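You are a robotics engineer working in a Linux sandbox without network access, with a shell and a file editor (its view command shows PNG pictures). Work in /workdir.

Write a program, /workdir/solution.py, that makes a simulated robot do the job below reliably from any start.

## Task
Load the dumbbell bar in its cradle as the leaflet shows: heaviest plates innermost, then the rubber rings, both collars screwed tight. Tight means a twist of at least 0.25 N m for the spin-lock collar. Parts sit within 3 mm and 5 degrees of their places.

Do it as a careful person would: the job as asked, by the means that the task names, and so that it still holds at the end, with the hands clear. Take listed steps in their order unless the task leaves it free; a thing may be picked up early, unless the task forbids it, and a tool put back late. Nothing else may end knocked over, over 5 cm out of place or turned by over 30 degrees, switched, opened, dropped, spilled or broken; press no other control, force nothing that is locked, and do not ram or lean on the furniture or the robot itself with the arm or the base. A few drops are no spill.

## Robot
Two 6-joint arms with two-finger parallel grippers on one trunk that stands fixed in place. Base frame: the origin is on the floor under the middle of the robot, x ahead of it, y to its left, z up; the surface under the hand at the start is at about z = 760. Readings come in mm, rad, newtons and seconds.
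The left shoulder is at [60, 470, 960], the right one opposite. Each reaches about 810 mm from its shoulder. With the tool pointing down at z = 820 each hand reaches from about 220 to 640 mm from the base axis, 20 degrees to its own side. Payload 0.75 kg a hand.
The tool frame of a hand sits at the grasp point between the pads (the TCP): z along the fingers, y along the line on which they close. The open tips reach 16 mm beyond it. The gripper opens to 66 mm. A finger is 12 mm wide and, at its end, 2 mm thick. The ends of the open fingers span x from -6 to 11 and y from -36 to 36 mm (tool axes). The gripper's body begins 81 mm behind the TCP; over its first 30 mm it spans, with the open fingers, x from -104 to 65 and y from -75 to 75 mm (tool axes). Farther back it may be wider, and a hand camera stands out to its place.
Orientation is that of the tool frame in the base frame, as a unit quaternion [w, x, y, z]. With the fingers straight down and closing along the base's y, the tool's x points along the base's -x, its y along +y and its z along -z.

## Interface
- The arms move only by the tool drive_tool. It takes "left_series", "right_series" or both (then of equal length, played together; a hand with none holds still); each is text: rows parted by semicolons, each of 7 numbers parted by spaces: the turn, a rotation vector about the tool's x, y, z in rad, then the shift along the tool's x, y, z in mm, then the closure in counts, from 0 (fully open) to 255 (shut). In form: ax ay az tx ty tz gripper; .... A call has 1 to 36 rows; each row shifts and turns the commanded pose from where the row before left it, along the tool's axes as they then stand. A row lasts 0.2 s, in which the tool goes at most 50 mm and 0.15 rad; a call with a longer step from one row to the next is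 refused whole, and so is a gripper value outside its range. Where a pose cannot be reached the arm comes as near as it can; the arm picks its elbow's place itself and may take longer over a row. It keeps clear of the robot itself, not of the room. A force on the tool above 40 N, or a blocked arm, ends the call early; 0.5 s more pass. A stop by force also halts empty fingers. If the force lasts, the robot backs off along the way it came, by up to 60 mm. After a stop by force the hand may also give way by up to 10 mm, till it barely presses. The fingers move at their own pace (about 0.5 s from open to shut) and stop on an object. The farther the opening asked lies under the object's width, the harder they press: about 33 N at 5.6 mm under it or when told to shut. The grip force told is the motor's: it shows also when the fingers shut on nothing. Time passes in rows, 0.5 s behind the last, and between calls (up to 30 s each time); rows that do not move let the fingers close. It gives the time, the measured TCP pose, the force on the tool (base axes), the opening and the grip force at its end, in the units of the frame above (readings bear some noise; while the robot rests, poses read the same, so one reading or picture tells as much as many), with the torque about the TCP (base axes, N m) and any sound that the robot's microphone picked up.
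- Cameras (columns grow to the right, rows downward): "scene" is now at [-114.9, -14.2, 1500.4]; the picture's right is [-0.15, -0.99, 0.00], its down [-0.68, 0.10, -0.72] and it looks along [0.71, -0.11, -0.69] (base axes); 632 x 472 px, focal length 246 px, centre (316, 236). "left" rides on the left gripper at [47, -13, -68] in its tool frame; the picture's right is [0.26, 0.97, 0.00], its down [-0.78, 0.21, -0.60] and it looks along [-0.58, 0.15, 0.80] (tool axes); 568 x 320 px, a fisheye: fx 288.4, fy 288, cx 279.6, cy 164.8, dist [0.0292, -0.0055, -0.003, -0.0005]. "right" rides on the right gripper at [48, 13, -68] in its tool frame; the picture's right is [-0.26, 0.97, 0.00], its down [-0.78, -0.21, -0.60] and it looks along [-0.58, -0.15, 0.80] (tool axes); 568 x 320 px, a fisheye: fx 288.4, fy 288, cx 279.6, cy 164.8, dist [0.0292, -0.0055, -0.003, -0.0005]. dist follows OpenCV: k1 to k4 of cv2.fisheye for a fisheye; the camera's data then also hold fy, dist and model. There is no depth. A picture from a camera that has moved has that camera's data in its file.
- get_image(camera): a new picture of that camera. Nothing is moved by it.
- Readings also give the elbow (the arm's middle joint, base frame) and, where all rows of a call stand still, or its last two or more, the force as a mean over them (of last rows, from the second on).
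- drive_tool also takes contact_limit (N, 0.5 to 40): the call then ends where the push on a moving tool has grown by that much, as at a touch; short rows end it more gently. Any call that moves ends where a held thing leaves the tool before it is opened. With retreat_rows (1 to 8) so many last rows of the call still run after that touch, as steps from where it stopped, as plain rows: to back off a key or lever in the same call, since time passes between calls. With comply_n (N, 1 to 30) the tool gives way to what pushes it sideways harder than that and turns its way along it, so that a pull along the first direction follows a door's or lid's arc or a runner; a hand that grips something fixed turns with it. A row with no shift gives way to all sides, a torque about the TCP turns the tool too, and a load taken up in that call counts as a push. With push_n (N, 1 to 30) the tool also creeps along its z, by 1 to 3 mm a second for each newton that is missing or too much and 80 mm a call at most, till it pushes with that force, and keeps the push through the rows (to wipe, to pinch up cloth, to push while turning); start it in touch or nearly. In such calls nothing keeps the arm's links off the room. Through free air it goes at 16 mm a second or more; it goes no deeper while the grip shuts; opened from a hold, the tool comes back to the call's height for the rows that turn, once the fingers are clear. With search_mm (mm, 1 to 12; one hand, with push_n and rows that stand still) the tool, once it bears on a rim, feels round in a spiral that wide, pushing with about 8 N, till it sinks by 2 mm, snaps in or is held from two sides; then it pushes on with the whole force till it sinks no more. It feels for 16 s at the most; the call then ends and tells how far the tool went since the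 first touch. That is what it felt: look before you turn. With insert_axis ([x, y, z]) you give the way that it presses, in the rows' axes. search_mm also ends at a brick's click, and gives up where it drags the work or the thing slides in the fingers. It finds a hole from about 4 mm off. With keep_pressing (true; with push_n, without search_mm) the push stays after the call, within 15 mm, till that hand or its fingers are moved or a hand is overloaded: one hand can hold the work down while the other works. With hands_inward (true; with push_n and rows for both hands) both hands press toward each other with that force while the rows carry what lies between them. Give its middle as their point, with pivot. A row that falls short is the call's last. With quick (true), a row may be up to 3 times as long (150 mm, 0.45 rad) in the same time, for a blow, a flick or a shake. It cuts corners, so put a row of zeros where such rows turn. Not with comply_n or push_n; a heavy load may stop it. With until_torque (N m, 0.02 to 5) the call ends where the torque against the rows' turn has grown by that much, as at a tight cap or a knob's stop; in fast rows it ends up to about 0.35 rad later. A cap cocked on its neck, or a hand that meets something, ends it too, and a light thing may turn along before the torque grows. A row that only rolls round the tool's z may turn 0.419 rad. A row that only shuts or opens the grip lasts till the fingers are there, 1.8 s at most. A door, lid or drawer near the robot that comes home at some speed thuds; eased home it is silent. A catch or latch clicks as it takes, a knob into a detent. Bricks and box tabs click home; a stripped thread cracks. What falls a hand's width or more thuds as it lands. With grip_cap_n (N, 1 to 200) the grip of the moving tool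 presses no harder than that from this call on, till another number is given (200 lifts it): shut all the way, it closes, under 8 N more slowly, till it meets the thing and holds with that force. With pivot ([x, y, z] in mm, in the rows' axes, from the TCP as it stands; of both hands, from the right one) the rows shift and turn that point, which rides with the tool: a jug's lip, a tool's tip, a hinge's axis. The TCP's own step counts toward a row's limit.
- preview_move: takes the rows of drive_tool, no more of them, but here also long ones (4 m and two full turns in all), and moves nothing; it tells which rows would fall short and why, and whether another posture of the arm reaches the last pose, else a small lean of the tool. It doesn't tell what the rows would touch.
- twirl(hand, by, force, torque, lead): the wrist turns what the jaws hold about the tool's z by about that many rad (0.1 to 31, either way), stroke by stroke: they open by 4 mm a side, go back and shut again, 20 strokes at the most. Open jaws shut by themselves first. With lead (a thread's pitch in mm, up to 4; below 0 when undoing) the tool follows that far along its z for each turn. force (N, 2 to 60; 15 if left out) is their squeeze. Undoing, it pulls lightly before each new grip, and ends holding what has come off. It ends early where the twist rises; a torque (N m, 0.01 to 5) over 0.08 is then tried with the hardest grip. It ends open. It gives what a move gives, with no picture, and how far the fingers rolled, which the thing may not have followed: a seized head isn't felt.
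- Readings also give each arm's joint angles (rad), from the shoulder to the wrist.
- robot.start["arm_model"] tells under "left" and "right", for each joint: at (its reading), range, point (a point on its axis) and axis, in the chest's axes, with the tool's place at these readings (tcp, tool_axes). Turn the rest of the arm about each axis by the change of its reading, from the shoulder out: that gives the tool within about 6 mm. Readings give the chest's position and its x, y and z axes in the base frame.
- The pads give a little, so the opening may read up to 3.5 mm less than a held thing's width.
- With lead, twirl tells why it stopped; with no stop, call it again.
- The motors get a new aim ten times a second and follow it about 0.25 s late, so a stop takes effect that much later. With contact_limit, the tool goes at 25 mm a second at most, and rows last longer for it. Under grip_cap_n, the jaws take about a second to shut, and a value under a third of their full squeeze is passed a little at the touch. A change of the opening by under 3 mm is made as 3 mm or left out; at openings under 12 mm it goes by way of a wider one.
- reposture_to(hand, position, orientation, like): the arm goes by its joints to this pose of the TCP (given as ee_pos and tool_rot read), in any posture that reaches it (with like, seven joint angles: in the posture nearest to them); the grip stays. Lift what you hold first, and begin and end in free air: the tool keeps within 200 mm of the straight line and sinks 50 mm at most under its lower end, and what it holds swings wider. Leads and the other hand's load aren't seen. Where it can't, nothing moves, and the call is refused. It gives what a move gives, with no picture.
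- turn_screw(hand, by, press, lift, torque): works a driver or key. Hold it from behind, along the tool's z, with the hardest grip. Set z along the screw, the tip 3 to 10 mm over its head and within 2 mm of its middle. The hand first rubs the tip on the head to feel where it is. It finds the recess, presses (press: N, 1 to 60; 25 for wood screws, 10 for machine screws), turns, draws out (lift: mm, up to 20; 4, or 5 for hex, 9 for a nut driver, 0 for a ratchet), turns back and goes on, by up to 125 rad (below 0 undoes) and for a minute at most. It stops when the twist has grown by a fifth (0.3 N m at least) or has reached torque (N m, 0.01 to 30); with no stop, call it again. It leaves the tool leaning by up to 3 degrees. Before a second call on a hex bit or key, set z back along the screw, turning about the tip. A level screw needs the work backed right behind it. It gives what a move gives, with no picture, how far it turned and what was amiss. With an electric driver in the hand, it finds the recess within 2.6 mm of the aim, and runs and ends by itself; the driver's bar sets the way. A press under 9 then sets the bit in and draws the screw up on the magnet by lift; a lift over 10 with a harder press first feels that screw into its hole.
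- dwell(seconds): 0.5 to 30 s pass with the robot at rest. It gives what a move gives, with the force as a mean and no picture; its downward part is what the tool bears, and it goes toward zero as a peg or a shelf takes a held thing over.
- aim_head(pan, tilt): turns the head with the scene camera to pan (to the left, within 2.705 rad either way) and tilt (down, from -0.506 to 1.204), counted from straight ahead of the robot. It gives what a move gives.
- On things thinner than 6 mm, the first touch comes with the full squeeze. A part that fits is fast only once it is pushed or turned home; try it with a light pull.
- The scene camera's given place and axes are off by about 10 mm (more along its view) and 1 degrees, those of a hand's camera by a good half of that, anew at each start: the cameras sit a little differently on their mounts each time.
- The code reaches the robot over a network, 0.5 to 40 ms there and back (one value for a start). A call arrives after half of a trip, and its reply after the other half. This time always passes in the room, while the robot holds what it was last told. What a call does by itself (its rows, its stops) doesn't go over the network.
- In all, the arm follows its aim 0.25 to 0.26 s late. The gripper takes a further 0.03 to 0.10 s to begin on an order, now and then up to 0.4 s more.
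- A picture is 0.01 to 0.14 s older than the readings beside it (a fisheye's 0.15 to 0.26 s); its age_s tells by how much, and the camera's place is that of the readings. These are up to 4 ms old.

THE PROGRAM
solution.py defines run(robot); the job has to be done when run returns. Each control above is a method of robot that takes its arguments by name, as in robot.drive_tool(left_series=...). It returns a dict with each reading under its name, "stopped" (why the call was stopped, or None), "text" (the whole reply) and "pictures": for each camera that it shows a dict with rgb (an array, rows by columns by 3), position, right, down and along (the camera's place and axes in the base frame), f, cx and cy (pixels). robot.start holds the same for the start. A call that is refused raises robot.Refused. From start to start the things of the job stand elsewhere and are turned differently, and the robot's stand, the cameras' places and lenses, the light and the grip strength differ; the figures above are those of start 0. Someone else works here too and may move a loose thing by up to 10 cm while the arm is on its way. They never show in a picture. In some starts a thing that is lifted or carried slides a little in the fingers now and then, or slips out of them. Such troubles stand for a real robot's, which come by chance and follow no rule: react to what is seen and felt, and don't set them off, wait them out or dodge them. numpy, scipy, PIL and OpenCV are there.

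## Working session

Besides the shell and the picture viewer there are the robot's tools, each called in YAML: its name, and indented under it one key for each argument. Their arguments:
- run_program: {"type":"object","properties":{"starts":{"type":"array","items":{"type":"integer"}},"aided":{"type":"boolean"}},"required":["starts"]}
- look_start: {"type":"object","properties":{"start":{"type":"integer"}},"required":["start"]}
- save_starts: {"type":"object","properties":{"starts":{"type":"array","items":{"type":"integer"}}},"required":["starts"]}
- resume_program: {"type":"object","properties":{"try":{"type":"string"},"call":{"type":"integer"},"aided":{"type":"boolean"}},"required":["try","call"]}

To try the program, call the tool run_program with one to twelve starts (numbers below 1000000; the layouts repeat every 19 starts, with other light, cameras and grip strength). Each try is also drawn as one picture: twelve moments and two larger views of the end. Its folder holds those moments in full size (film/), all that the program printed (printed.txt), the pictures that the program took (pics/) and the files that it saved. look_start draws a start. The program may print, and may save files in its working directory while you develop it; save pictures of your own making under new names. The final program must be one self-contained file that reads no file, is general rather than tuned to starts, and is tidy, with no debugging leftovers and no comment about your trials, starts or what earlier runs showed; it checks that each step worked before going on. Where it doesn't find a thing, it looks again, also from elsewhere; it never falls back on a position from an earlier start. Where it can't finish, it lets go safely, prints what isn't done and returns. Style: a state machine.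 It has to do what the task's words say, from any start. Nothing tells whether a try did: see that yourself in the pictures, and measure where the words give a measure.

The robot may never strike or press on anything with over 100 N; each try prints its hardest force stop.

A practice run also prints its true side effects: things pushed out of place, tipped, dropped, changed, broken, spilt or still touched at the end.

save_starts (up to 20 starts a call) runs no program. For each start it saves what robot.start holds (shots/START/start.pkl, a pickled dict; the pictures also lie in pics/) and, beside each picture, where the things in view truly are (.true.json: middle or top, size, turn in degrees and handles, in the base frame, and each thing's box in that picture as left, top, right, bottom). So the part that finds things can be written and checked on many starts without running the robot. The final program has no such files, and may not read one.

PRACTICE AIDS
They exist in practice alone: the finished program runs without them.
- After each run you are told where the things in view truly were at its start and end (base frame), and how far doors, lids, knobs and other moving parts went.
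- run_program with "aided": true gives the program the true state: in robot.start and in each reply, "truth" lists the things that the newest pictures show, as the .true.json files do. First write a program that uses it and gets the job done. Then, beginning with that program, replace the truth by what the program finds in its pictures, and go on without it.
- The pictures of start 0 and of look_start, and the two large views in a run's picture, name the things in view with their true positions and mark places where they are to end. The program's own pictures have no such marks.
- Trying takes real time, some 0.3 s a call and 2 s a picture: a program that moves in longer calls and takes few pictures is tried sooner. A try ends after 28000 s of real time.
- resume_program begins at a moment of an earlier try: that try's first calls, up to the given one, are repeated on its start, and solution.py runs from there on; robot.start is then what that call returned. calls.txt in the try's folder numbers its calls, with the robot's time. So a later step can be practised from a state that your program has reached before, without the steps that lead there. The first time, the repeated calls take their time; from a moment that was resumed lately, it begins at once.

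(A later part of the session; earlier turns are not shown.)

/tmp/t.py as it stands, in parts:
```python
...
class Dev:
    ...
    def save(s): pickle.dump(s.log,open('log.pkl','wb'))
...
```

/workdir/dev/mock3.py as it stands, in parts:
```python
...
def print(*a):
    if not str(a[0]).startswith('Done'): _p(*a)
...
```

run_program:
  starts: [2012,2013,2014,2015,2016,2017,2018,2025,2027,2028,2035,2044]
  aided: false

```text
start 2012: the program ran to its end; ended at 1556 s after 1203 calls; force stops 0; side effects: none; picture: runs/037_start2012/film.png
truly, at the start (base frame, mm): change plate middle [355.0, 285.0, 815.0], turned 88.0 degrees; change plate middle [355.0, 193.0, 833.0], turned 87.0 degrees; rubber ring middle [355.0, 147.0, 794.0], turned 88.0 degrees; change plate middle [355.0, 101.0, 803.0], turned 88.0 degrees; change plate middle [355.0, 55.0, 825.0], turned 88.0 degrees; change plate middle [350.0, -119.0, 825.0], turned 171.0 degrees; rubber ring middle [349.0, -165.0, 794.0], turned 171.0 degrees; change plate middle [348.0, -211.0, 803.0], turned 171.0 degrees; change plate middle [347.0, -257.0, 833.0], turned 169.0 degrees; change plate middle [345.0, -349.0, 815.0], turned 171.0 degrees; spin-lock collar middle [355.0, 239.0, 796.0], turned -89.0 degrees; spin-lock collar middle [346.0, -302.0, 796.0], turned -92.0 degrees; plate holder middle [358.0, 170.0, 797.0], turned -90.0 degrees; plate holder middle [350.0, -234.0, 797.0], turned -91.0 degrees; dumbbell bar middle [525.0, -30.0, 850.0], turned -90.0 degrees; loading cradle middle [525.0, -30.0, 812.0], turned -90.0 degrees
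truly, at the end (base frame, mm): change plate middle [526.0, 69.0, 849.0], turned -1.0 degrees; change plate middle [525.0, 49.0, 849.0], turned -1.0 degrees; rubber ring middle [525.0, 86.0, 850.0], turned 179.0 degrees; change plate middle [526.0, 79.0, 849.0], turned -1.0 degrees; change plate middle [525.0, 59.0, 849.0], turned -1.0 degrees; change plate middle [524.0, -121.0, 849.0], turned 179.0 degrees; change plate middle [523.0, -141.0, 849.0], turned 179.0 degrees; change plate middle [524.0, -111.0, 849.0], turned 179.0 degrees; change plate middle [524.0, -131.0, 849.0], turned -1.0 degrees; spin-lock collar middle [526.0, 99.0, 850.0], turned 179.0 degrees; spin-lock collar middle [523.0, -161.0, 850.0], turned 179.0 degrees; plate holder middle [350.0, -234.0, 797.0], turned -91.0 degrees; plate holder middle [358.0, 173.0, 797.0], turned -90.0 degrees; table box left latch middle [637.0, -427.0, 879.0], turned to 148.0 degrees (shut 0.0, open 150.0)
truly, parts that move: table box left latch turns from 0 (shut) to 150 (open) degrees: 148 at the start, 148 to 148 on the way, 148 at the end
Done: the bar is loaded and both collars are tight.

start 2013: the program ran to its end; ended at 1587 s after 1186 calls; force stops 1, the hardest at 40 N; side effects: none; picture: runs/037_start2013/film.png
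truly, at the start (base frame, mm): change plate middle [304.0, 388.0, 815.0], turned 87.0 degrees; change plate middle [303.0, 296.0, 833.0], turned 87.0 degrees; rubber ring middle [302.0, 250.0, 794.0], turned 87.0 degrees; change plate middle [301.0, 204.0, 803.0], turned 87.0 degrees; change plate middle [301.0, 158.0, 825.0], turned 87.0 degrees; change plate middle [288.0, -17.0, 825.0], turned 173.0 degrees; rubber ring middle [289.0, -63.0, 794.0], turned 173.0 degrees; change plate middle [289.0, -109.0, 803.0], turned 173.0 degrees; change plate middle [290.0, -155.0, 833.0], turned 171.0 degrees; change plate middle [292.0, -247.0, 815.0], turned 173.0 degrees; spin-lock collar middle [303.0, 342.0, 796.0], turned -90.0 degrees; spin-lock collar middle [291.0, -201.0, 796.0], turned -90.0 degrees; plate holder middle [293.0, -132.0, 797.0], turned -89.0 degrees; plate holder middle [305.0, 273.0, 797.0], turned -91.0 degrees; dumbbell bar middle [475.0, 70.0, 850.0], turned -90.0 degrees; loading cradle middle [475.0, 70.0, 812.0], turned -90.0 degrees
truly, at the end (base frame, mm): change plate middle [472.0, 165.0, 849.0], turned -179.0 degrees; change plate middle [472.0, 145.0, 849.0], turned 1.0 degrees; rubber ring middle [472.0, 183.0, 849.0], turned -179.0 degrees; change plate middle [471.0, 175.0, 849.0], turned 1.0 degrees; change plate middle [472.0, 155.0, 849.0], turned 1.0 degrees; change plate middle [474.0, -25.0, 849.0], turned -179.0 degrees; rubber ring middle [475.0, -52.0, 849.0], turned -179.0 degrees; change plate middle [475.0, -45.0, 849.0], turned -179.0 degrees; change plate middle [474.0, -15.0, 849.0], turned 1.0 degrees; change plate middle [475.0, -35.0, 849.0], turned 1.0 degrees; spin-lock collar middle [471.0, 195.0,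 850.0], turned 1.0 degrees; spin-lock collar middle [475.0, -65.0, 850.0], turned -179.0 degrees; plate holder middle [305.0, 274.0, 797.0], turned -91.0 degrees; table box left latch middle [587.0, -327.0, 879.0], turned to 148.0 degrees (shut 0.0, open 150.0); teal t-shirt middle [348.0, -636.0, 790.0], its own corners (two of the hem, then the upper outer ends) [[271.0, -615.0, 762.0], [337.0, -664.0, 765.0], [336.0, -721.0, 761.0], [293.0, -546.0, 761.0]], the middle of its top edge [447.0, -660.0, 769.0], 18% lying open; storage box middle [590.0, -500.0, 840.0], turned -89.0 degrees
truly, parts that move: table box left latch turns from 0 (shut) to 150 (open) degrees: 148 at the start, 148 to 148 on the way, 148 at the end
Trouble in screw: the left arm was stopped: stopped in row 3 (left hand): the force on the tool passed its limit at 40 N (the readings are from after the stop); the commanded pose is now the measured one
Done: the bar is loaded and both collars are tight.

start 2014: the program ran to its end; ended at 1578 s after 1227 calls; force stops 0; side effects: none; picture: runs/037_start2014/film.png
truly, at the start (base frame, mm): change plate middle [348.0, 327.0, 815.0], turned 88.0 degrees; change plate middle [348.0, 235.0, 833.0], turned 87.0 degrees; rubber ring middle [349.0, 189.0, 794.0], turned 88.0 degrees; change plate middle [349.0, 143.0, 803.0], turned 88.0 degrees; change plate middle [349.0, 97.0, 825.0], turned 87.0 degrees; change plate middle [355.0, -65.0, 825.0], turned 172.0 degrees; rubber ring middle [355.0, -111.0, 794.0], turned 172.0 degrees; change plate middle [355.0, -157.0, 803.0], turned 172.0 degrees; change plate middle [355.0, -203.0, 833.0], turned 170.0 degrees; change plate middle [355.0, -295.0, 815.0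], turned 172.0 degrees; spin-lock collar middle [348.0, 281.0, 796.0], turned -89.0 degrees; spin-lock collar middle [355.0, -249.0, 796.0], turned -91.0 degrees; plate holder middle [358.0, -180.0, 797.0], turned -90.0 degrees; plate holder middle [352.0, 212.0, 797.0], turned -90.0 degrees; dumbbell bar middle [525.0, 20.0, 850.0], turned -90.0 degrees; loading cradle middle [525.0, 20.0, 812.0], turned -90.0 degrees
truly, at the end (base frame, mm): change plate middle [525.0, 120.0, 849.0], turned 180.0 degrees; change plate middle [525.0, 100.0, 849.0], turned 180.0 degrees; rubber ring middle [525.0, 137.0, 849.0], turned 180.0 degrees; change plate middle [525.0, 130.0, 849.0], turned 180.0 degrees; change plate middle [525.0, 110.0, 849.0], turned 180.0 degrees; change plate middle [525.0, -70.0, 849.0], turned 180.0 degrees; change plate middle [525.0, -90.0, 849.0], turned 180.0 degrees; change plate middle [525.0, -60.0, 849.0], turned 0.0 degrees; change plate middle [525.0, -80.0, 849.0], turned 0.0 degrees; spin-lock collar middle [525.0, 150.0, 850.0], turned 180.0 degrees; spin-lock collar middle [525.0, -110.0, 850.0], turned 180.0 degrees; plate holder middle [352.0, 212.0, 797.0], turned -90.0 degrees; plate holder middle [358.0, -180.0, 797.0], turned -90.0 degrees; table box left latch middle [637.0, -377.0, 879.0], turned to 148.0 degrees (shut 0.0, open 150.0); teal t-shirt middle [398.0, -685.0, 790.0], its own corners (two of the hem, then the upper outer ends) [[321.0, -665.0, 762.0], [387.0, -714.0, 765.0], [386.0, -771.0, 761.0], [343.0, -596.0, 761.0]], the middle of its top edge [497.0, -710.0, 769.0], 18% lying open
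truly, parts that move: table box left latch turns from 0 (shut) to 150 (open) degrees: 148 at the start, 148 to 148 on the way, 148 at the end
Done: the bar is loaded and both collars are tight.

start 2015: the program ran to its end; ended at 1607 s after 1215 calls; force stops 0; side effects: none; picture: runs/037_start2015/film.png
truly, at the start (base frame, mm): change plate middle [300.0, 384.0, 815.0], turned 86.0 degrees; change plate middle [297.0, 292.0, 833.0], turned 86.0 degrees; rubber ring middle [295.0, 246.0, 794.0], turned 86.0 degrees; change plate middle [293.0, 200.0, 803.0], turned 86.0 degrees; change plate middle [291.0, 154.0, 825.0], turned 86.0 degrees; change plate middle [305.0, -15.0, 825.0], turned 172.0 degrees; rubber ring middle [305.0, -61.0, 794.0], turned 172.0 degrees; change plate middle [305.0, -107.0, 803.0], turned 172.0 degrees; change plate middle [305.0, -153.0, 833.0], turned 170.0 degrees; change plate middle [305.0, -245.0, 815.0], turned 172.0 degrees; spin-lock collar middle [298.0, 338.0, 796.0], turned -92.0 degrees; spin-lock collar middle [305.0, -199.0, 796.0], turned -91.0 degrees; dumbbell bar middle [475.0, 70.0, 850.0], turned -90.0 degrees; plate holder middle [308.0, -130.0, 797.0], turned -90.0 degrees; plate holder middle [299.0, 269.0, 797.0], turned -92.0 degrees; loading cradle middle [475.0, 70.0, 812.0], turned -90.0 degrees
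truly, at the end (base frame, mm): change plate middle [476.0, 169.0, 849.0], turned 179.0 degrees; change plate middle [476.0, 149.0, 849.0], turned 179.0 degrees; rubber ring middle [476.0, 186.0, 849.0], turned 179.0 degrees; change plate middle [476.0, 179.0, 849.0], turned 179.0 degrees; change plate middle [476.0, 159.0, 849.0], turned 179.0 degrees; change plate middle [474.0, -21.0, 849.0], turned 179.0 degrees; rubber ring middle [474.0, -49.0, 849.0], turned 179.0 degrees; change plate middle [474.0, -41.0, 849.0], turned 179.0 degrees; change plate middle [474.0, -11.0, 849.0], turned 179.0 degrees; change plate middle [474.0, -31.0, 849.0], turned 179.0 degrees; spin-lock collar middle [476.0, 199.0, 850.0], turned 179.0 degrees; spin-lock collar middle [474.0, -61.0, 850.0], turned 179.0 degrees; plate holder middle [298.0, 269.0, 797.0], turned -92.0 degrees; table box left latch middle [587.0, -327.0, 879.0], turned to 148.0 degrees (shut 0.0, open 150.0); teal t-shirt middle [348.0, -636.0, 790.0], its own corners (two of the hem, then the upper outer ends) [[271.0, -615.0, 762.0], [337.0, -664.0, 765.0], [336.0, -721.0, 761.0], [293.0, -546.0, 761.0]], the middle of its top edge [447.0, -660.0, 769.0], 18% lying open; storage box middle [590.0, -500.0, 840.0], turned -89.0 degrees
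truly, parts that move: table box left latch turns from 0 (shut) to 150 (open) degrees: 148 at the start, 148 to 148 on the way, 148 at the end
Done: the bar is loaded and both collars are tight.

start 2016: the program ran to its end; ended at 1555 s after 1186 calls; force stops 0; side effects: none; picture: runs/037_start2016/film.png
truly, at the start (base frame, mm): change plate middle [340.0, 330.0, 815.0], turned 89.0 degrees; change plate middle [346.0, 238.0, 833.0], turned 89.0 degrees; rubber ring middle [348.0, 192.0, 794.0], turned 89.0 degrees; change plate middle [351.0, 146.0, 803.0], turned 89.0 degrees; change plate middle [354.0, 101.0, 825.0], turned 89.0 degrees; change plate middle [355.0, -65.0, 825.0], turned 172.0 degrees; rubber ring middle [355.0, -111.0, 794.0], turned 172.0 degrees; change plate middle [355.0, -157.0, 803.0], turned 172.0 degrees; change plate middle [355.0, -203.0, 833.0], turned 170.0 degrees; change plate middle [355.0, -295.0, 815.0], turned 172.0 degrees; spin-lock collar middle [343.0, 284.0, 796.0], turned -85.0 degrees; spin-lock collar middle [355.0, -249.0, 796.0], turned -91.0 degrees; plate holder middle [358.0, -180.0, 797.0], turned -90.0 degrees; dumbbell bar middle [525.0, 20.0, 850.0], turned -90.0 degrees; plate holder middle [350.0, 215.0, 797.0], turned -87.0 degrees; loading cradle middle [525.0, 20.0, 812.0], turned -90.0 degrees
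truly, at the end (base frame, mm): change plate middle [526.0, 118.0, 849.0], turned 178.0 degrees; change plate middle [526.0, 98.0, 849.0], turned -2.0 degrees; rubber ring middle [527.0, 135.0, 849.0], turned -2.0 degrees; change plate middle [527.0, 128.0, 849.0], turned 178.0 degrees; change plate middle [526.0, 108.0, 849.0], turned -2.0 degrees; change plate middle [521.0, -72.0, 849.0], turned 178.0 degrees; change plate middle [520.0, -92.0, 849.0], turned -2.0 degrees; change plate middle [521.0, -62.0, 849.0], turned -2.0 degrees; change plate middle [520.0, -82.0, 849.0], turned -2.0 degrees; spin-lock collar middle [527.0, 148.0, 850.0], turned 178.0 degrees; spin-lock collar middle [520.0, -112.0, 850.0], turned 178.0 degrees; plate holder middle [350.0, 217.0, 797.0], turned -87.0 degrees; plate holder middle [358.0, -182.0, 797.0], turned -90.0 degrees; table box left latch middle [637.0, -377.0, 879.0], turned to 148.0 degrees (shut 0.0, open 150.0); teal t-shirt middle [398.0, -686.0, 790.0], its own corners (two of the hem, then the upper outer ends) [[321.0, -665.0, 762.0], [387.0, -714.0, 765.0], [386.0, -771.0, 761.0], [343.0, -596.0, 761.0]], the middle of its top edge [497.0, -710.0, 769.0], 18% lying open
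truly, parts that move: table box left latch turns from 0 (shut) to 150 (open) degrees: 148 at the start, 148 to 148 on the way, 148 at the end
Done: the bar is loaded and both collars are tight.

start 2017: the program ran to its end; ended at 1575 s after 1167 calls; force stops 0; side effects: none; picture: runs/037_start2017/film.png
truly, at the start (base frame, mm): change plate middle [355.0, 335.0, 815.0], turned 88.0 degrees; change plate middle [355.0, 243.0, 833.0], turned 87.0 degrees; rubber ring middle [355.0, 197.0, 794.0], turned 88.0 degrees; change plate middle [355.0, 151.0, 803.0], turned 88.0 degrees; change plate middle [355.0, 105.0, 825.0], turned 88.0 degrees; change plate middle [355.0, -65.0, 825.0], turned 172.0 degrees; rubber ring middle [355.0, -111.0, 794.0], turned 172.0 degrees; change plate middle [355.0, -157.0, 803.0], turned 172.0 degrees; change plate middle [355.0, -203.0, 833.0], turned 170.0 degrees; change plate middle [355.0, -295.0, 815.0], turned 172.0 degrees; spin-lock collar middle [355.0, 289.0, 796.0], turned -89.0 degrees; spin-lock collar middle [355.0, -249.0, 796.0], turned -91.0 degrees; plate holder middle [358.0, 220.0, 797.0], turned -90.0 degrees; dumbbell bar middle [525.0, 20.0, 850.0], turned -90.0 degrees; plate holder middle [358.0, -180.0, 797.0], turned -90.0 degrees; loading cradle middle [525.0, 20.0, 812.0], turned -90.0 degrees
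truly, at the end (base frame, mm): change plate middle [525.0, 119.0, 849.0], turned 180.0 degrees; change plate middle [525.0, 99.0, 849.0], turned 180.0 degrees; rubber ring middle [525.0, 136.0, 849.0], turned 180.0 degrees; change plate middle [525.0, 129.0, 849.0], turned 180.0 degrees; change plate middle [525.0, 109.0, 849.0], turned 180.0 degrees; change plate middle [524.0, -71.0, 849.0], turned 180.0 degrees; change plate middle [524.0, -91.0, 849.0], turned 180.0 degrees; change plate middle [524.0, -61.0, 849.0], turned 180.0 degrees; change plate middle [523.0, -81.0, 849.0], turned 0.0 degrees; spin-lock collar middle [525.0, 149.0, 850.0], turned 180.0 degrees; spin-lock collar middle [524.0, -111.0, 850.0], turned 180.0 degrees; plate holder middle [358.0, 220.0, 797.0], turned -90.0 degrees; plate holder middle [358.0, -180.0, 797.0], turned -90.0 degrees; table box left latch middle [637.0, -377.0, 879.0], turned to 148.0 degrees (shut 0.0, open 150.0); teal t-shirt middle [398.0, -686.0, 790.0], its own corners (two of the hem, then the upper outer ends) [[321.0, -665.0, 762.0], [387.0, -714.0, 765.0], [386.0, -771.0, 761.0], [343.0, -596.0, 761.0]], the middle of its top edge [497.0, -710.0, 769.0], 18% lying open; storage box middle [640.0, -550.0, 840.0], turned -89.0 degrees
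truly, parts that move: table box left latch turns from 0 (shut) to 150 (open) degrees: 148 at the start, 148 to 148 on the way, 148 at the end
Done: the bar is loaded and both collars are tight.

start 2018: the program ran to its end; ended at 1608 s after 1233 calls; force stops 0; side effects: none; picture: runs/037_start2018/film.png
truly, at the start (base frame, mm): change plate middle [355.0, 335.0, 815.0], turned 88.0 degrees; change plate middle [355.0, 243.0, 833.0], turned 87.0 degrees; rubber ring middle [355.0, 197.0, 794.0], turned 88.0 degrees; change plate middle [355.0, 151.0, 803.0], turned 88.0 degrees; change plate middle [355.0, 105.0, 825.0], turned 88.0 degrees; change plate middle [355.0, -65.0, 825.0], turned 172.0 degrees; rubber ring middle [355.0, -111.0, 794.0], turned 172.0 degrees; change plate middle [355.0, -157.0, 803.0], turned 172.0 degrees; change plate middle [355.0, -203.0, 833.0], turned 170.0 degrees; change plate middle [355.0, -295.0, 815.0], turned 172.0 degrees; spin-lock collar middle [355.0, 289.0, 796.0], turned -89.0 degrees; spin-lock collar middle [355.0, -249.0, 796.0], turned -91.0 degrees; plate holder middle [358.0, -180.0, 797.0], turned -90.0 degrees; plate holder middle [358.0, 220.0, 797.0], turned -90.0 degrees; dumbbell bar middle [525.0, 20.0, 850.0], turned -90.0 degrees; loading cradle middle [525.0, 20.0, 812.0], turned -90.0 degrees
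truly, at the end (base frame, mm): change plate middle [526.0, 117.0, 849.0], turned 179.0 degrees; change plate middle [526.0, 97.0, 849.0], turned 179.0 degrees; rubber ring middle [526.0, 134.0, 849.0], turned 179.0 degrees; change plate middle [526.0, 127.0, 849.0], turned 179.0 degrees; change plate middle [526.0, 107.0, 849.0], turned -1.0 degrees; change plate middle [524.0, -73.0, 849.0], turned 179.0 degrees; change plate middle [523.0, -93.0, 849.0], turned 179.0 degrees; change plate middle [524.0, -63.0, 849.0], turned -1.0 degrees; change plate middle [524.0, -83.0, 849.0], turned -1.0 degrees; spin-lock collar middle [526.0, 147.0, 850.0], turned 179.0 degrees; spin-lock collar middle [523.0, -113.0, 850.0], turned 179.0 degrees; plate holder middle [358.0, 220.0, 797.0], turned -90.0 degrees; plate holder middle [358.0, -180.0, 797.0], turned -90.0 degrees; table box left latch middle [637.0, -377.0, 879.0], turned to 148.0 degrees (shut 0.0, open 150.0); teal t-shirt middle [398.0, -686.0, 790.0], its own corners (two of the hem, then the upper outer ends) [[321.0, -665.0, 762.0], [387.0, -714.0, 765.0], [386.0, -771.0, 761.0], [343.0, -596.0, 761.0]], the middle of its top edge [497.0, -710.0, 769.0], 18% lying open; storage box middle [640.0, -550.0, 840.0], turned -89.0 degrees
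truly, parts that move: table box left latch turns from 0 (shut) to 150 (open) degrees: 148 at the start, 148 to 148 on the way, 148 at the end
Trouble in lift: the 1 kg plate has slid in the fingers
Done: the bar is loaded and both collars are tight.

start 2025: the program ran to its end; ended at 1628 s after 1233 calls; force stops 0; side effects: none; picture: runs/037_start2025/film.png
truly, at the start (base frame, mm): change plate middle [305.0, 485.0, 815.0], turned 88.0 degrees; change plate middle [305.0, 393.0, 833.0], turned 87.0 degrees; rubber ring middle [305.0, 347.0, 794.0], turned 88.0 degrees; change plate middle [305.0, 301.0, 803.0], turned 88.0 degrees; change plate middle [305.0, 255.0, 825.0], turned 88.0 degrees; change plate middle [305.0, 85.0, 825.0], turned 172.0 degrees; rubber ring middle [305.0, 39.0, 794.0], turned 172.0 degrees; change plate middle [305.0, -7.0, 803.0], turned 172.0 degrees; change plate middle [305.0, -53.0, 833.0], turned 170.0 degrees; change plate middle [305.0, -145.0, 815.0], turned 172.0 degrees; spin-lock collar middle [305.0, 439.0, 796.0], turned -89.0 degrees; spin-lock collar middle [305.0, -99.0, 796.0], turned -91.0 degrees; plate holder middle [308.0, -30.0, 797.0], turned -90.0 degrees; dumbbell bar middle [475.0, 170.0, 850.0], turned -90.0 degrees; loading cradle middle [475.0, 170.0, 812.0], turned -90.0 degrees; table box left latch middle [587.0, -227.0, 879.0], turned to 148.0 degrees (shut 0.0, open 150.0)
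truly, at the end (base frame, mm): change plate middle [472.0, 266.0, 849.0], turned -180.0 degrees; change plate middle [472.0, 246.0, 849.0], turned -180.0 degrees; rubber ring middle [472.0, 283.0, 849.0], turned -180.0 degrees; change plate middle [472.0, 276.0, 849.0], turned 0.0 degrees; change plate middle [472.0, 256.0, 849.0], turned 0.0 degrees; change plate middle [473.0, 76.0, 849.0], turned 0.0 degrees; rubber ring middle [473.0, 49.0, 849.0], turned 0.0 degrees; change plate middle [473.0, 56.0, 849.0], turned 0.0 degrees; change plate middle [473.0, 86.0, 849.0], turned 0.0 degrees; change plate middle [473.0, 66.0, 849.0], turned 0.0 degrees; spin-lock collar middle [472.0, 296.0, 850.0], turned -180.0 degrees; spin-lock collar middle [473.0, 36.0, 850.0], turned -180.0 degrees; plate holder middle [308.0, 370.0, 797.0], turned -90.0 degrees; teal t-shirt middle [348.0, -536.0, 790.0], its own corners (two of the hem, then the upper outer ends) [[271.0, -515.0, 762.0], [337.0, -564.0, 765.0], [336.0, -621.0, 761.0], [293.0, -446.0, 761.0]], the middle of its top edge [447.0, -560.0, 769.0], 18% lying open; dumbbell bar middle [472.0, 166.0, 850.0], turned -90.0 degrees; storage box middle [590.0, -400.0, 840.0], turned -89.0 degrees
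truly, parts that move: table box left latch turns from 0 (shut) to 150 (open) degrees: 148 at the start, 148 to 148 on the way, 148 at the end
Done: the bar is loaded and both collars are tight.

start 2027: the program ran to its end; ended at 1610 s after 1256 calls; force stops 0; side effects: none; picture: runs/037_start2027/film.png
truly, at the start (base frame, mm): change plate middle [295.0, 227.0, 815.0], turned 87.0 degrees; change plate middle [294.0, 135.0, 833.0], turned 87.0 degrees; rubber ring middle [294.0, 89.0, 794.0], turned 87.0 degrees; change plate middle [293.0, 43.0, 803.0], turned 87.0 degrees; change plate middle [293.0, -3.0, 825.0], turned 87.0 degrees; change plate middle [305.0, -165.0, 825.0], turned 172.0 degrees; rubber ring middle [305.0, -211.0, 794.0], turned 172.0 degrees; change plate middle [305.0, -257.0, 803.0], turned 172.0 degrees; change plate middle [305.0, -303.0, 833.0], turned 170.0 degrees; change plate middle [305.0, -395.0, 815.0], turned 172.0 degrees; spin-lock collar middle [295.0, 181.0, 796.0], turned -90.0 degrees; spin-lock collar middle [305.0, -349.0, 796.0], turned -91.0 degrees; plate holder middle [308.0, -280.0, 797.0], turned -90.0 degrees; dumbbell bar middle [475.0, -80.0, 850.0], turned -90.0 degrees; plate holder middle [297.0, 112.0, 797.0], turned -91.0 degrees; loading cradle middle [475.0, -80.0, 812.0], turned -90.0 degrees
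truly, at the end (base frame, mm): change plate middle [476.0, 18.0, 849.0], turned 180.0 degrees; change plate middle [475.0, -2.0, 849.0], turned -1.0 degrees; rubber ring middle [476.0, 35.0, 849.0], turned 180.0 degrees; change plate middle [476.0, 28.0, 849.0], turned 180.0 degrees; change plate middle [476.0, 8.0, 849.0], turned 180.0 degrees; change plate middle [474.0, -172.0, 849.0], turned 180.0 degrees; change plate middle [474.0, -192.0, 849.0], turned 180.0 degrees; change plate middle [474.0, -162.0, 849.0], turned 180.0 degrees; change plate middle [474.0, -182.0, 849.0], turned 0.0 degrees; spin-lock collar middle [476.0, 48.0, 850.0], turned 180.0 degrees; spin-lock collar middle [474.0, -212.0, 850.0], turned 180.0 degrees; plate holder middle [308.0, -280.0, 797.0], turned -90.0 degrees; table box left latch middle [587.0, -477.0, 879.0], turned to 148.0 degrees (shut 0.0, open 150.0); plate holder middle [297.0, 114.0, 797.0], turned -91.0 degrees; dumbbell bar middle [475.0, -82.0, 850.0], turned -90.0 degrees
truly, parts that move: table box left latch turns from 0 (shut) to 150 (open) degrees: 148 at the start, 148 to 148 on the way, 148 at the end
Trouble in carry: the left arm was stopped: stopped in row 4 (left hand): the held thing left the tool; the commanded pose is now the measured one
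Done: the bar is loaded and both collars are tight.

start 2028: the program ran to its end; ended at 1554 s after 1194 calls; force stops 0; side effects: none; picture: runs/037_start2028/film.png
truly, at the start (base frame, mm): change plate middle [305.0, 235.0, 815.0], turned 88.0 degrees; change plate middle [305.0, 143.0, 833.0], turned 87.0 degrees; rubber ring middle [305.0, 97.0, 794.0], turned 88.0 degrees; change plate middle [305.0, 51.0, 803.0], turned 88.0 degrees; change plate middle [305.0, 5.0, 825.0], turned 88.0 degrees; change plate middle [305.0, -165.0, 825.0], turned 172.0 degrees; rubber ring middle [305.0, -211.0, 794.0], turned 172.0 degrees; change plate middle [305.0, -257.0, 803.0], turned 172.0 degrees; change plate middle [305.0, -303.0, 833.0], turned 170.0 degrees; change plate middle [305.0, -395.0, 815.0], turned 172.0 degrees; spin-lock collar middle [305.0, 189.0, 796.0], turned -89.0 degrees; spin-lock collar middle [305.0, -349.0, 796.0], turned -91.0 degrees; plate holder middle [308.0, 120.0, 797.0], turned -90.0 degrees; dumbbell bar middle [475.0, -80.0, 850.0], turned -90.0 degrees; loading cradle middle [475.0, -80.0, 812.0], turned -90.0 degrees; plate holder middle [308.0, -280.0, 797.0], turned -90.0 degrees
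truly, at the end (base frame, mm): change plate middle [476.0, 20.0, 849.0], turned 179.0 degrees; change plate middle [476.0, 0.0, 849.0], turned -1.0 degrees; rubber ring middle [476.0, 37.0, 849.0], turned -1.0 degrees; change plate middle [476.0, 30.0, 849.0], turned -1.0 degrees; change plate middle [476.0, 10.0, 849.0], turned 179.0 degrees; change plate middle [474.0, -170.0, 849.0], turned 179.0 degrees; change plate middle [474.0, -190.0, 849.0], turned 179.0 degrees; change plate middle [474.0, -160.0, 849.0], turned 179.0 degrees; change plate middle [474.0, -180.0, 849.0], turned -1.0 degrees; spin-lock collar middle [477.0, 50.0, 850.0], turned 179.0 degrees; spin-lock collar middle [473.0, -210.0, 850.0], turned 179.0 degrees; plate holder middle [308.0, -280.0, 797.0], turned -90.0 degrees; table box left latch middle [587.0, -477.0, 879.0], turned to 148.0 degrees (shut 0.0, open 150.0); plate holder middle [308.0, 120.0, 797.0], turned -90.0 degrees; dumbbell bar middle [475.0, -80.0, 850.0], turned -91.0 degrees
truly, parts that move: table box left latch turns from 0 (shut) to 150 (open) degrees: 148 at the start, 148 to 148 on the way, 148 at the end
Done: the bar is loaded and both collars are tight.

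start 2035: the program ran to its end; ended at 468 s after 365 calls; force stops 0; side effects: none; picture: runs/037_start2035/film.png
truly, at the start (base frame, mm): change plate middle [340.0, 330.0, 815.0], turned 89.0 degrees; change plate middle [345.0, 238.0, 833.0], turned 89.0 degrees; rubber ring middle [348.0, 192.0, 794.0], turned 89.0 degrees; change plate middle [351.0, 147.0, 803.0], turned 89.0 degrees; change plate middle [354.0, 101.0, 825.0], turned 89.0 degrees; change plate middle [355.0, -65.0, 825.0], turned 172.0 degrees; rubber ring middle [355.0, -111.0, 794.0], turned 172.0 degrees; change plate middle [355.0, -157.0, 803.0], turned 172.0 degrees; change plate middle [355.0, -203.0, 833.0], turned 170.0 degrees; change plate middle [355.0, -295.0, 815.0], turned 172.0 degrees; spin-lock collar middle [343.0, 284.0, 796.0], turned -85.0 degrees; spin-lock collar middle [355.0, -249.0, 796.0], turned -91.0 degrees; plate holder middle [350.0, 216.0, 797.0], turned -87.0 degrees; dumbbell bar middle [525.0, 20.0, 850.0], turned -90.0 degrees; plate holder middle [358.0, -180.0, 797.0], turned -90.0 degrees; loading cradle middle [525.0, 20.0, 812.0], turned -90.0 degrees
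truly, at the end (base frame, mm): change plate middle [942.0, 244.0, 807.0], turned 0.0 degrees; change plate middle [524.0, 100.0, 849.0], turned 0.0 degrees; rubber ring middle [348.0, 193.0, 794.0], turned -16.0 degrees; change plate middle [351.0, 147.0, 804.0], turned 7.0 degrees; change plate middle [524.0, 113.0, 849.0], turned 178.0 degrees; change plate middle [524.0, -74.0, 849.0], turned 175.0 degrees; rubber ring middle [355.0, -111.0, 794.0], turned -120.0 degrees; change plate middle [355.0, -157.0, 804.0], turned -178.0 degrees; change plate middle [524.0, -61.0, 849.0], turned -1.0 degrees; change plate middle [355.0, -295.0, 816.0], turned -17.0 degrees; spin-lock collar middle [343.0, 284.0, 796.0], turned -86.0 degrees; spin-lock collar middle [355.0, -249.0, 796.0], turned -91.0 degrees; plate holder middle [350.0, 216.0, 797.0], turned -87.0 degrees; plate holder middle [358.0, -180.0, 797.0], turned -90.0 degrees; table box left latch middle [637.0, -377.0, 879.0], turned to 148.0 degrees (shut 0.0, open 150.0); teal t-shirt middle [398.0, -685.0, 790.0], its own corners (two of the hem, then the upper outer ends) [[321.0, -665.0, 762.0], [387.0, -714.0, 765.0], [386.0, -771.0, 761.0], [343.0, -596.0, 761.0]], the middle of its top edge [497.0, -710.0, 769.0], 18% lying open
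truly, parts that move: table box left latch turns from 0 (shut) to 150 (open) degrees: 148 at the start, 148 to 148 on the way, 148 at the end
Trouble in carry: the left arm was stopped: stopped in row 5 (left hand): the held thing left the tool; the commanded pose is now the measured one
Trouble in seek: the left 0.5 kg plate stands nowhere within reach
Trouble in seek: the left 0.5 kg plate stands nowhere within reach
Trouble in seek: the left 0.5 kg plate stands nowhere within reach
Trouble in seek: the left 0.5 kg plate stands nowhere within reach
Trouble in seek: the left 0.5 kg plate stands nowhere within reach
Trouble in seek: the left 0.5 kg plate stands nowhere within reach
Stopped, as the left 0.5 kg plate stands nowhere within reach. Not done: left 0.5 kg plate, right 0.5 kg plate, left 0.25 kg plate, right 0.25 kg plate, left rubber ring, right rubber ring, left collar, right collar

start 2044: the program ran to its end; ended at 1659 s after 1238 calls; force stops 0; side effects: none; picture: runs/037_start2044/film.png
truly, at the start (base frame, mm): change plate middle [305.0, 485.0, 815.0], turned 88.0 degrees; change plate middle [305.0, 393.0, 833.0], turned 87.0 degrees; rubber ring middle [305.0, 347.0, 794.0], turned 88.0 degrees; change plate middle [305.0, 301.0, 803.0], turned 88.0 degrees; change plate middle [305.0, 255.0, 825.0], turned 88.0 degrees; change plate middle [305.0, 85.0, 825.0], turned 172.0 degrees; rubber ring middle [305.0, 39.0, 794.0], turned 172.0 degrees; change plate middle [305.0, -7.0, 803.0], turned 172.0 degrees; change plate middle [305.0, -53.0, 833.0], turned 170.0 degrees; change plate middle [305.0, -145.0, 815.0], turned 172.0 degrees; spin-lock collar middle [305.0, 439.0, 796.0], turned -89.0 degrees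; spin-lock collar middle [305.0, -99.0, 796.0], turned -91.0 degrees; teal t-shirt middle [348.0, -535.0, 790.0], its own corners (two of the hem, then the upper outer ends) [[271.0, -515.0, 762.0], [337.0, -564.0, 765.0], [336.0, -621.0, 761.0], [293.0, -446.0, 761.0]], the middle of its top edge [447.0, -560.0, 769.0], 18% lying open; table box right latch middle [593.0, -573.0, 879.0], turned to 148.0 degrees (shut 0.0, open 150.0); storage box middle [590.0, -400.0, 840.0], turned -89.0 degrees; table box left latch middle [587.0, -227.0, 879.0], turned to 148.0 degrees (shut 0.0, open 150.0)
truly, at the end (base frame, mm): change plate middle [475.0, 268.0, 849.0], turned 180.0 degrees; change plate middle [475.0, 248.0, 849.0], turned 180.0 degrees; rubber ring middle [475.0, 285.0, 849.0], turned 0.0 degrees; change plate middle [475.0, 278.0, 849.0], turned 0.0 degrees; change plate middle [475.0, 258.0, 849.0], turned 0.0 degrees; change plate middle [474.0, 78.0, 849.0], turned 0.0 degrees; rubber ring middle [474.0, 50.0, 849.0], turned 0.0 degrees; change plate middle [474.0, 58.0, 849.0], turned 0.0 degrees; change plate middle [474.0, 88.0, 849.0], turned 0.0 degrees; change plate middle [474.0, 68.0, 849.0], turned 0.0 degrees; spin-lock collar middle [475.0, 298.0, 850.0], turned 180.0 degrees; spin-lock collar middle [474.0, 38.0, 850.0], turned 180.0 degrees; plate holder middle [308.0, 370.0, 797.0], turned -90.0 degrees; teal t-shirt middle [348.0, -535.0, 790.0], its own corners (two of the hem, then the upper outer ends) [[271.0, -515.0, 762.0], [337.0, -564.0, 765.0], [336.0, -621.0, 761.0], [293.0, -446.0, 761.0]], the middle of its top edge [447.0, -560.0, 769.0], 18% lying open; dumbbell bar middle [475.0, 168.0, 850.0], turned -90.0 degrees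; storage box middle [590.0, -400.0, 840.0], turned -89.0 degrees
truly, parts that move: table box right latch turns from 0 (shut) to 150 (open) degrees: 148 at the start, 148 to 148 on the way, 148 at the end; table box left latch turns from 0 (shut) to 150 (open) degrees: 148 at the start, 148 to 148 on the way, 148 at the end
Done: the bar is loaded and both collars are tight.
```

View /workdir/runs/037_start2035/film.png

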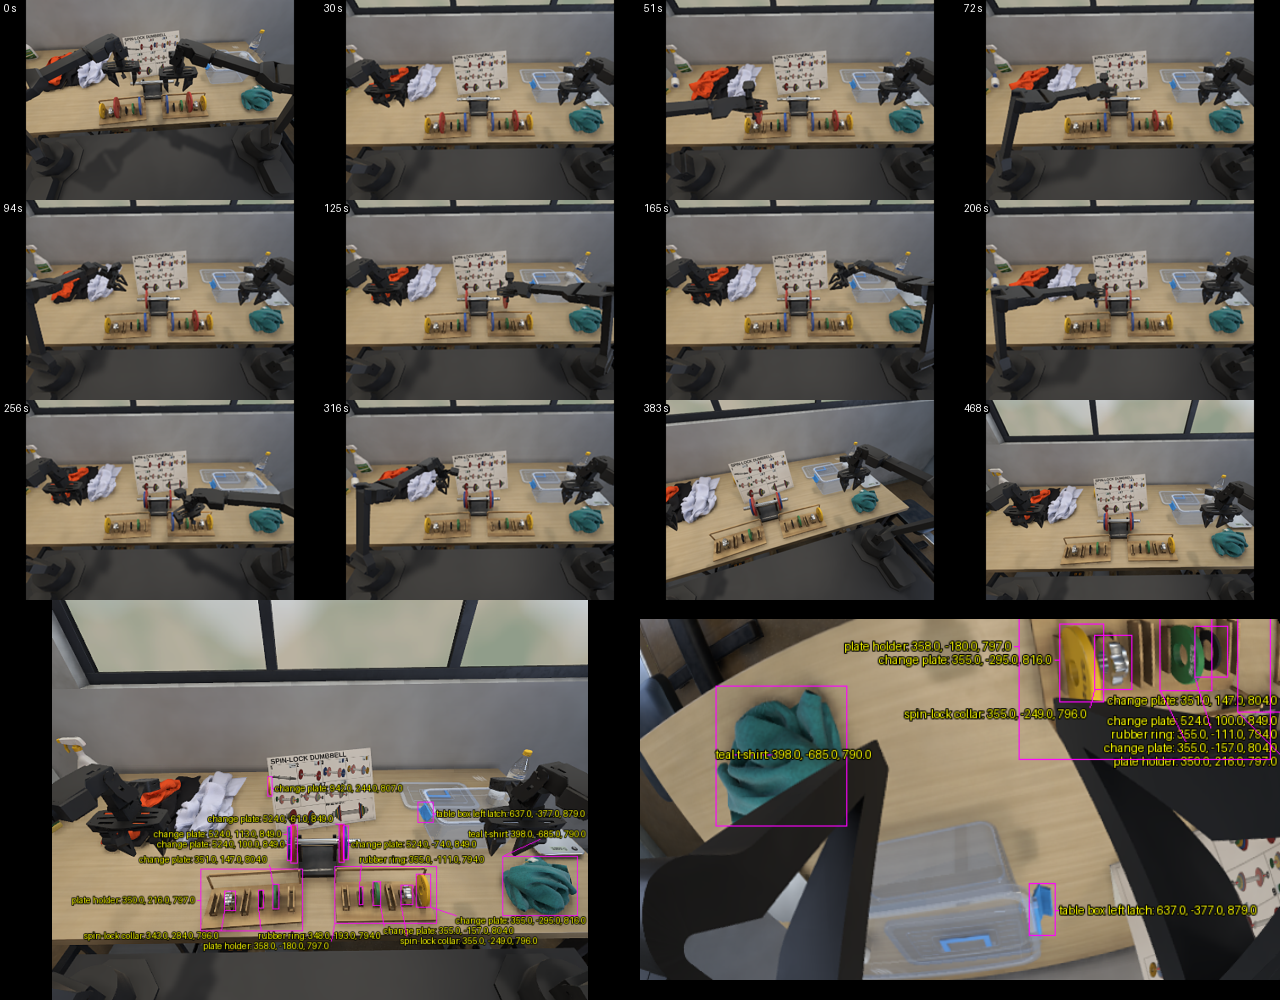

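```bash
cd /workdir; sed -n 255,300p runs/037_start2035/calls.txt | cut -c1-160 | paste - - -; ls runs/037_start2035/pics/*.png | sed 's/.*\///' | sort -n | tail -42 | paste -s
```

```text
255 320.9 s get_image	256 322.4 s drive_tool	257 323.9 s drive_tool
258 323.9 s get_image	259 324.9 s drive_tool	260 325.8 s drive_tool
261 326.8 s drive_tool	262 328.3 s drive_tool	263 329.8 s drive_tool
264 329.8 s get_image	265 331.7 s drive_tool	266 334.4 s drive_tool
267 336.3 s drive_tool	268 337.2 s drive_tool	269 338.8 s drive_tool
270 340.5 s drive_tool	271 342.7 s drive_tool	272 343.4 s reposture_to
273 345.2 s drive_tool	274 345.2 s get_image	275 348.0 s drive_tool
276 348.0 s get_image	277 349.4 s drive_tool	278 349.4 s get_image
279 350.9 s drive_tool	280 350.9 s get_image	281 353.4 s drive_tool
282 353.4 s get_image	283 354.3 s drive_tool	284 355.6 s drive_tool
285 357.4 s drive_tool	286 361.9 s drive_tool	287 362.6 s reposture_to
288 364.2 s drive_tool	289 364.2 s get_image	290 367.4 s drive_tool
291 367.4 s get_image	292 368.8 s drive_tool	293 368.8 s get_image
294 370.4 s drive_tool	295 370.4 s get_image	296 372.8 s drive_tool
297 372.8 s get_image	298 373.7 s drive_tool	299 375.0 s drive_tool
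300 376.8 s drive_tool		
253_right.png	270_right.png	282_right.png	287_left.png	289_left.png	291_left.png	294_left.png	300_left.png	311_left.png	313_left.png	315_left.png	317_left.png	320_left.png	327_left.png	329_left.png	331_left.png	333_left.png	336_left.png	343_scene.png	345_left.png	347_left.png	349_left.png	351_left.png	353_left.png	355_left.png	361_left.png	363_left.png	365_left.png	367_left.png	369_left.png	377_left.png	379_left.png	381_left.png	383_left.png	385_left.png	392_scene.png	394_left.png	396_left.png	398_left.png	400_left.png	402_left.png	404_left.png
```

```bash
cd /workdir && python3 - <<'EOF'
import glob,os
from PIL import Image,ImageDraw
sheet=Image.new('RGB',(4*300,3*236))
for i,s in enumerate([2012,2013,2014,2015,2016,2017,2018,2025,2027,2028,2044]):
    ps=sorted(glob.glob(f'runs/037_start{s}/pics/*_right.png'),key=lambda p:int(os.path.basename(p).split('_')[0]))
    im=Image.open(ps[-12]).convert('RGB').crop((160,20,380,193)).resize((300,236),Image.LANCZOS)
    ImageDraw.Draw(im).text((4,4),f'{s}',fill=(255,0,255))
    sheet.paste(im,(i%4*300,i//4*236))
sheet.save('view/rings2.png')
EOF
cmp solution.py runs/037_start2044/solution.py && cmp solution.py runs/036_start2000/solution.py && echo same; python3 dev/lint.py | tail -3; grep -c "print(" solution.py; cat runs/03[67]_*/printed.txt | grep -v "^Done" | cut -c1-110 | sort | uniq -c
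```

```text
same
attrs never read set()
triple blank []
[]
3
      1 Stopped, as the left 0.5 kg plate stands nowhere within reach. Not done: left 0.5 kg plate, right 0.5 kg plate
      1 Trouble in carry: the left arm was stopped: stopped in row 4 (left hand): the held thing left the tool; the co
      1 Trouble in carry: the left arm was stopped: stopped in row 5 (left hand): the held thing left the tool; the co
      1 Trouble in carry: the right arm was stopped: stopped in row 3 (right hand): the held thing left the tool; the 
      1 Trouble in lift: the 1 kg plate has slid in the fingers
      2 Trouble in lift: the collar has slid in the fingers
      1 Trouble in lift: the right arm was stopped: stopped in row 5 (right hand): the held thing left the tool; the c
      2 Trouble in screw: the left arm was stopped: stopped in row 3 (left hand): the force on the tool passed its lim
      6 Trouble in seek: the left 0.5 kg plate stands nowhere within reach
```

View /workdir/view/rings2.png

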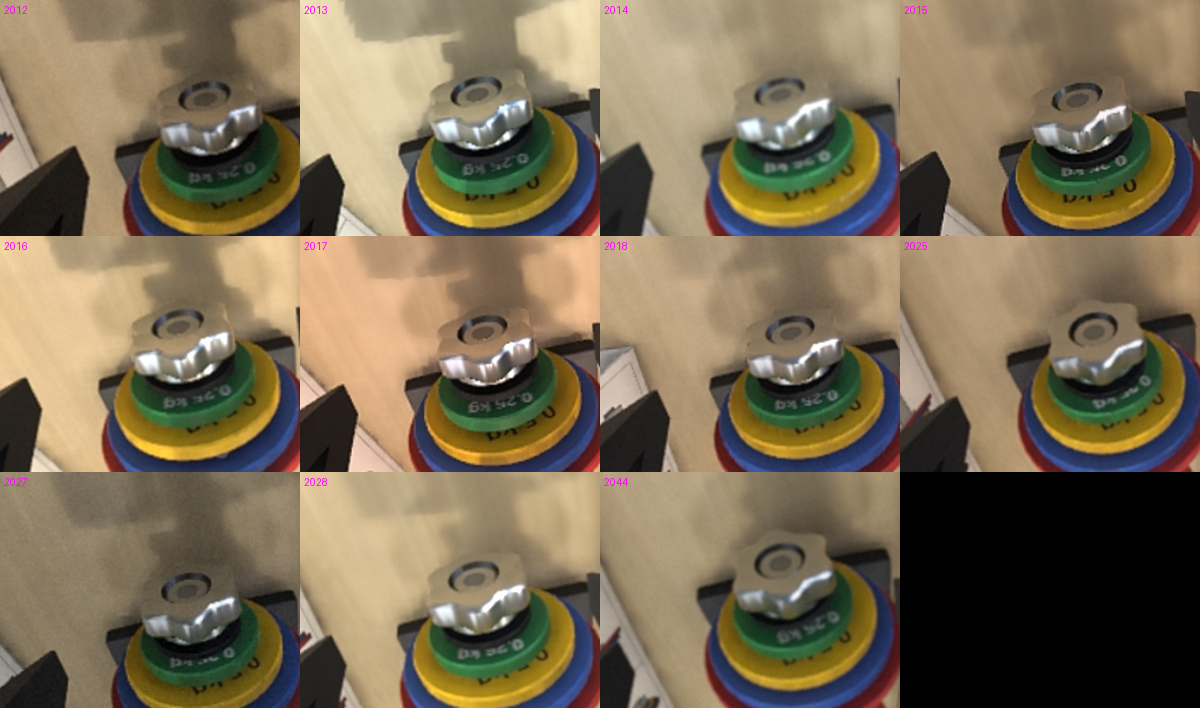

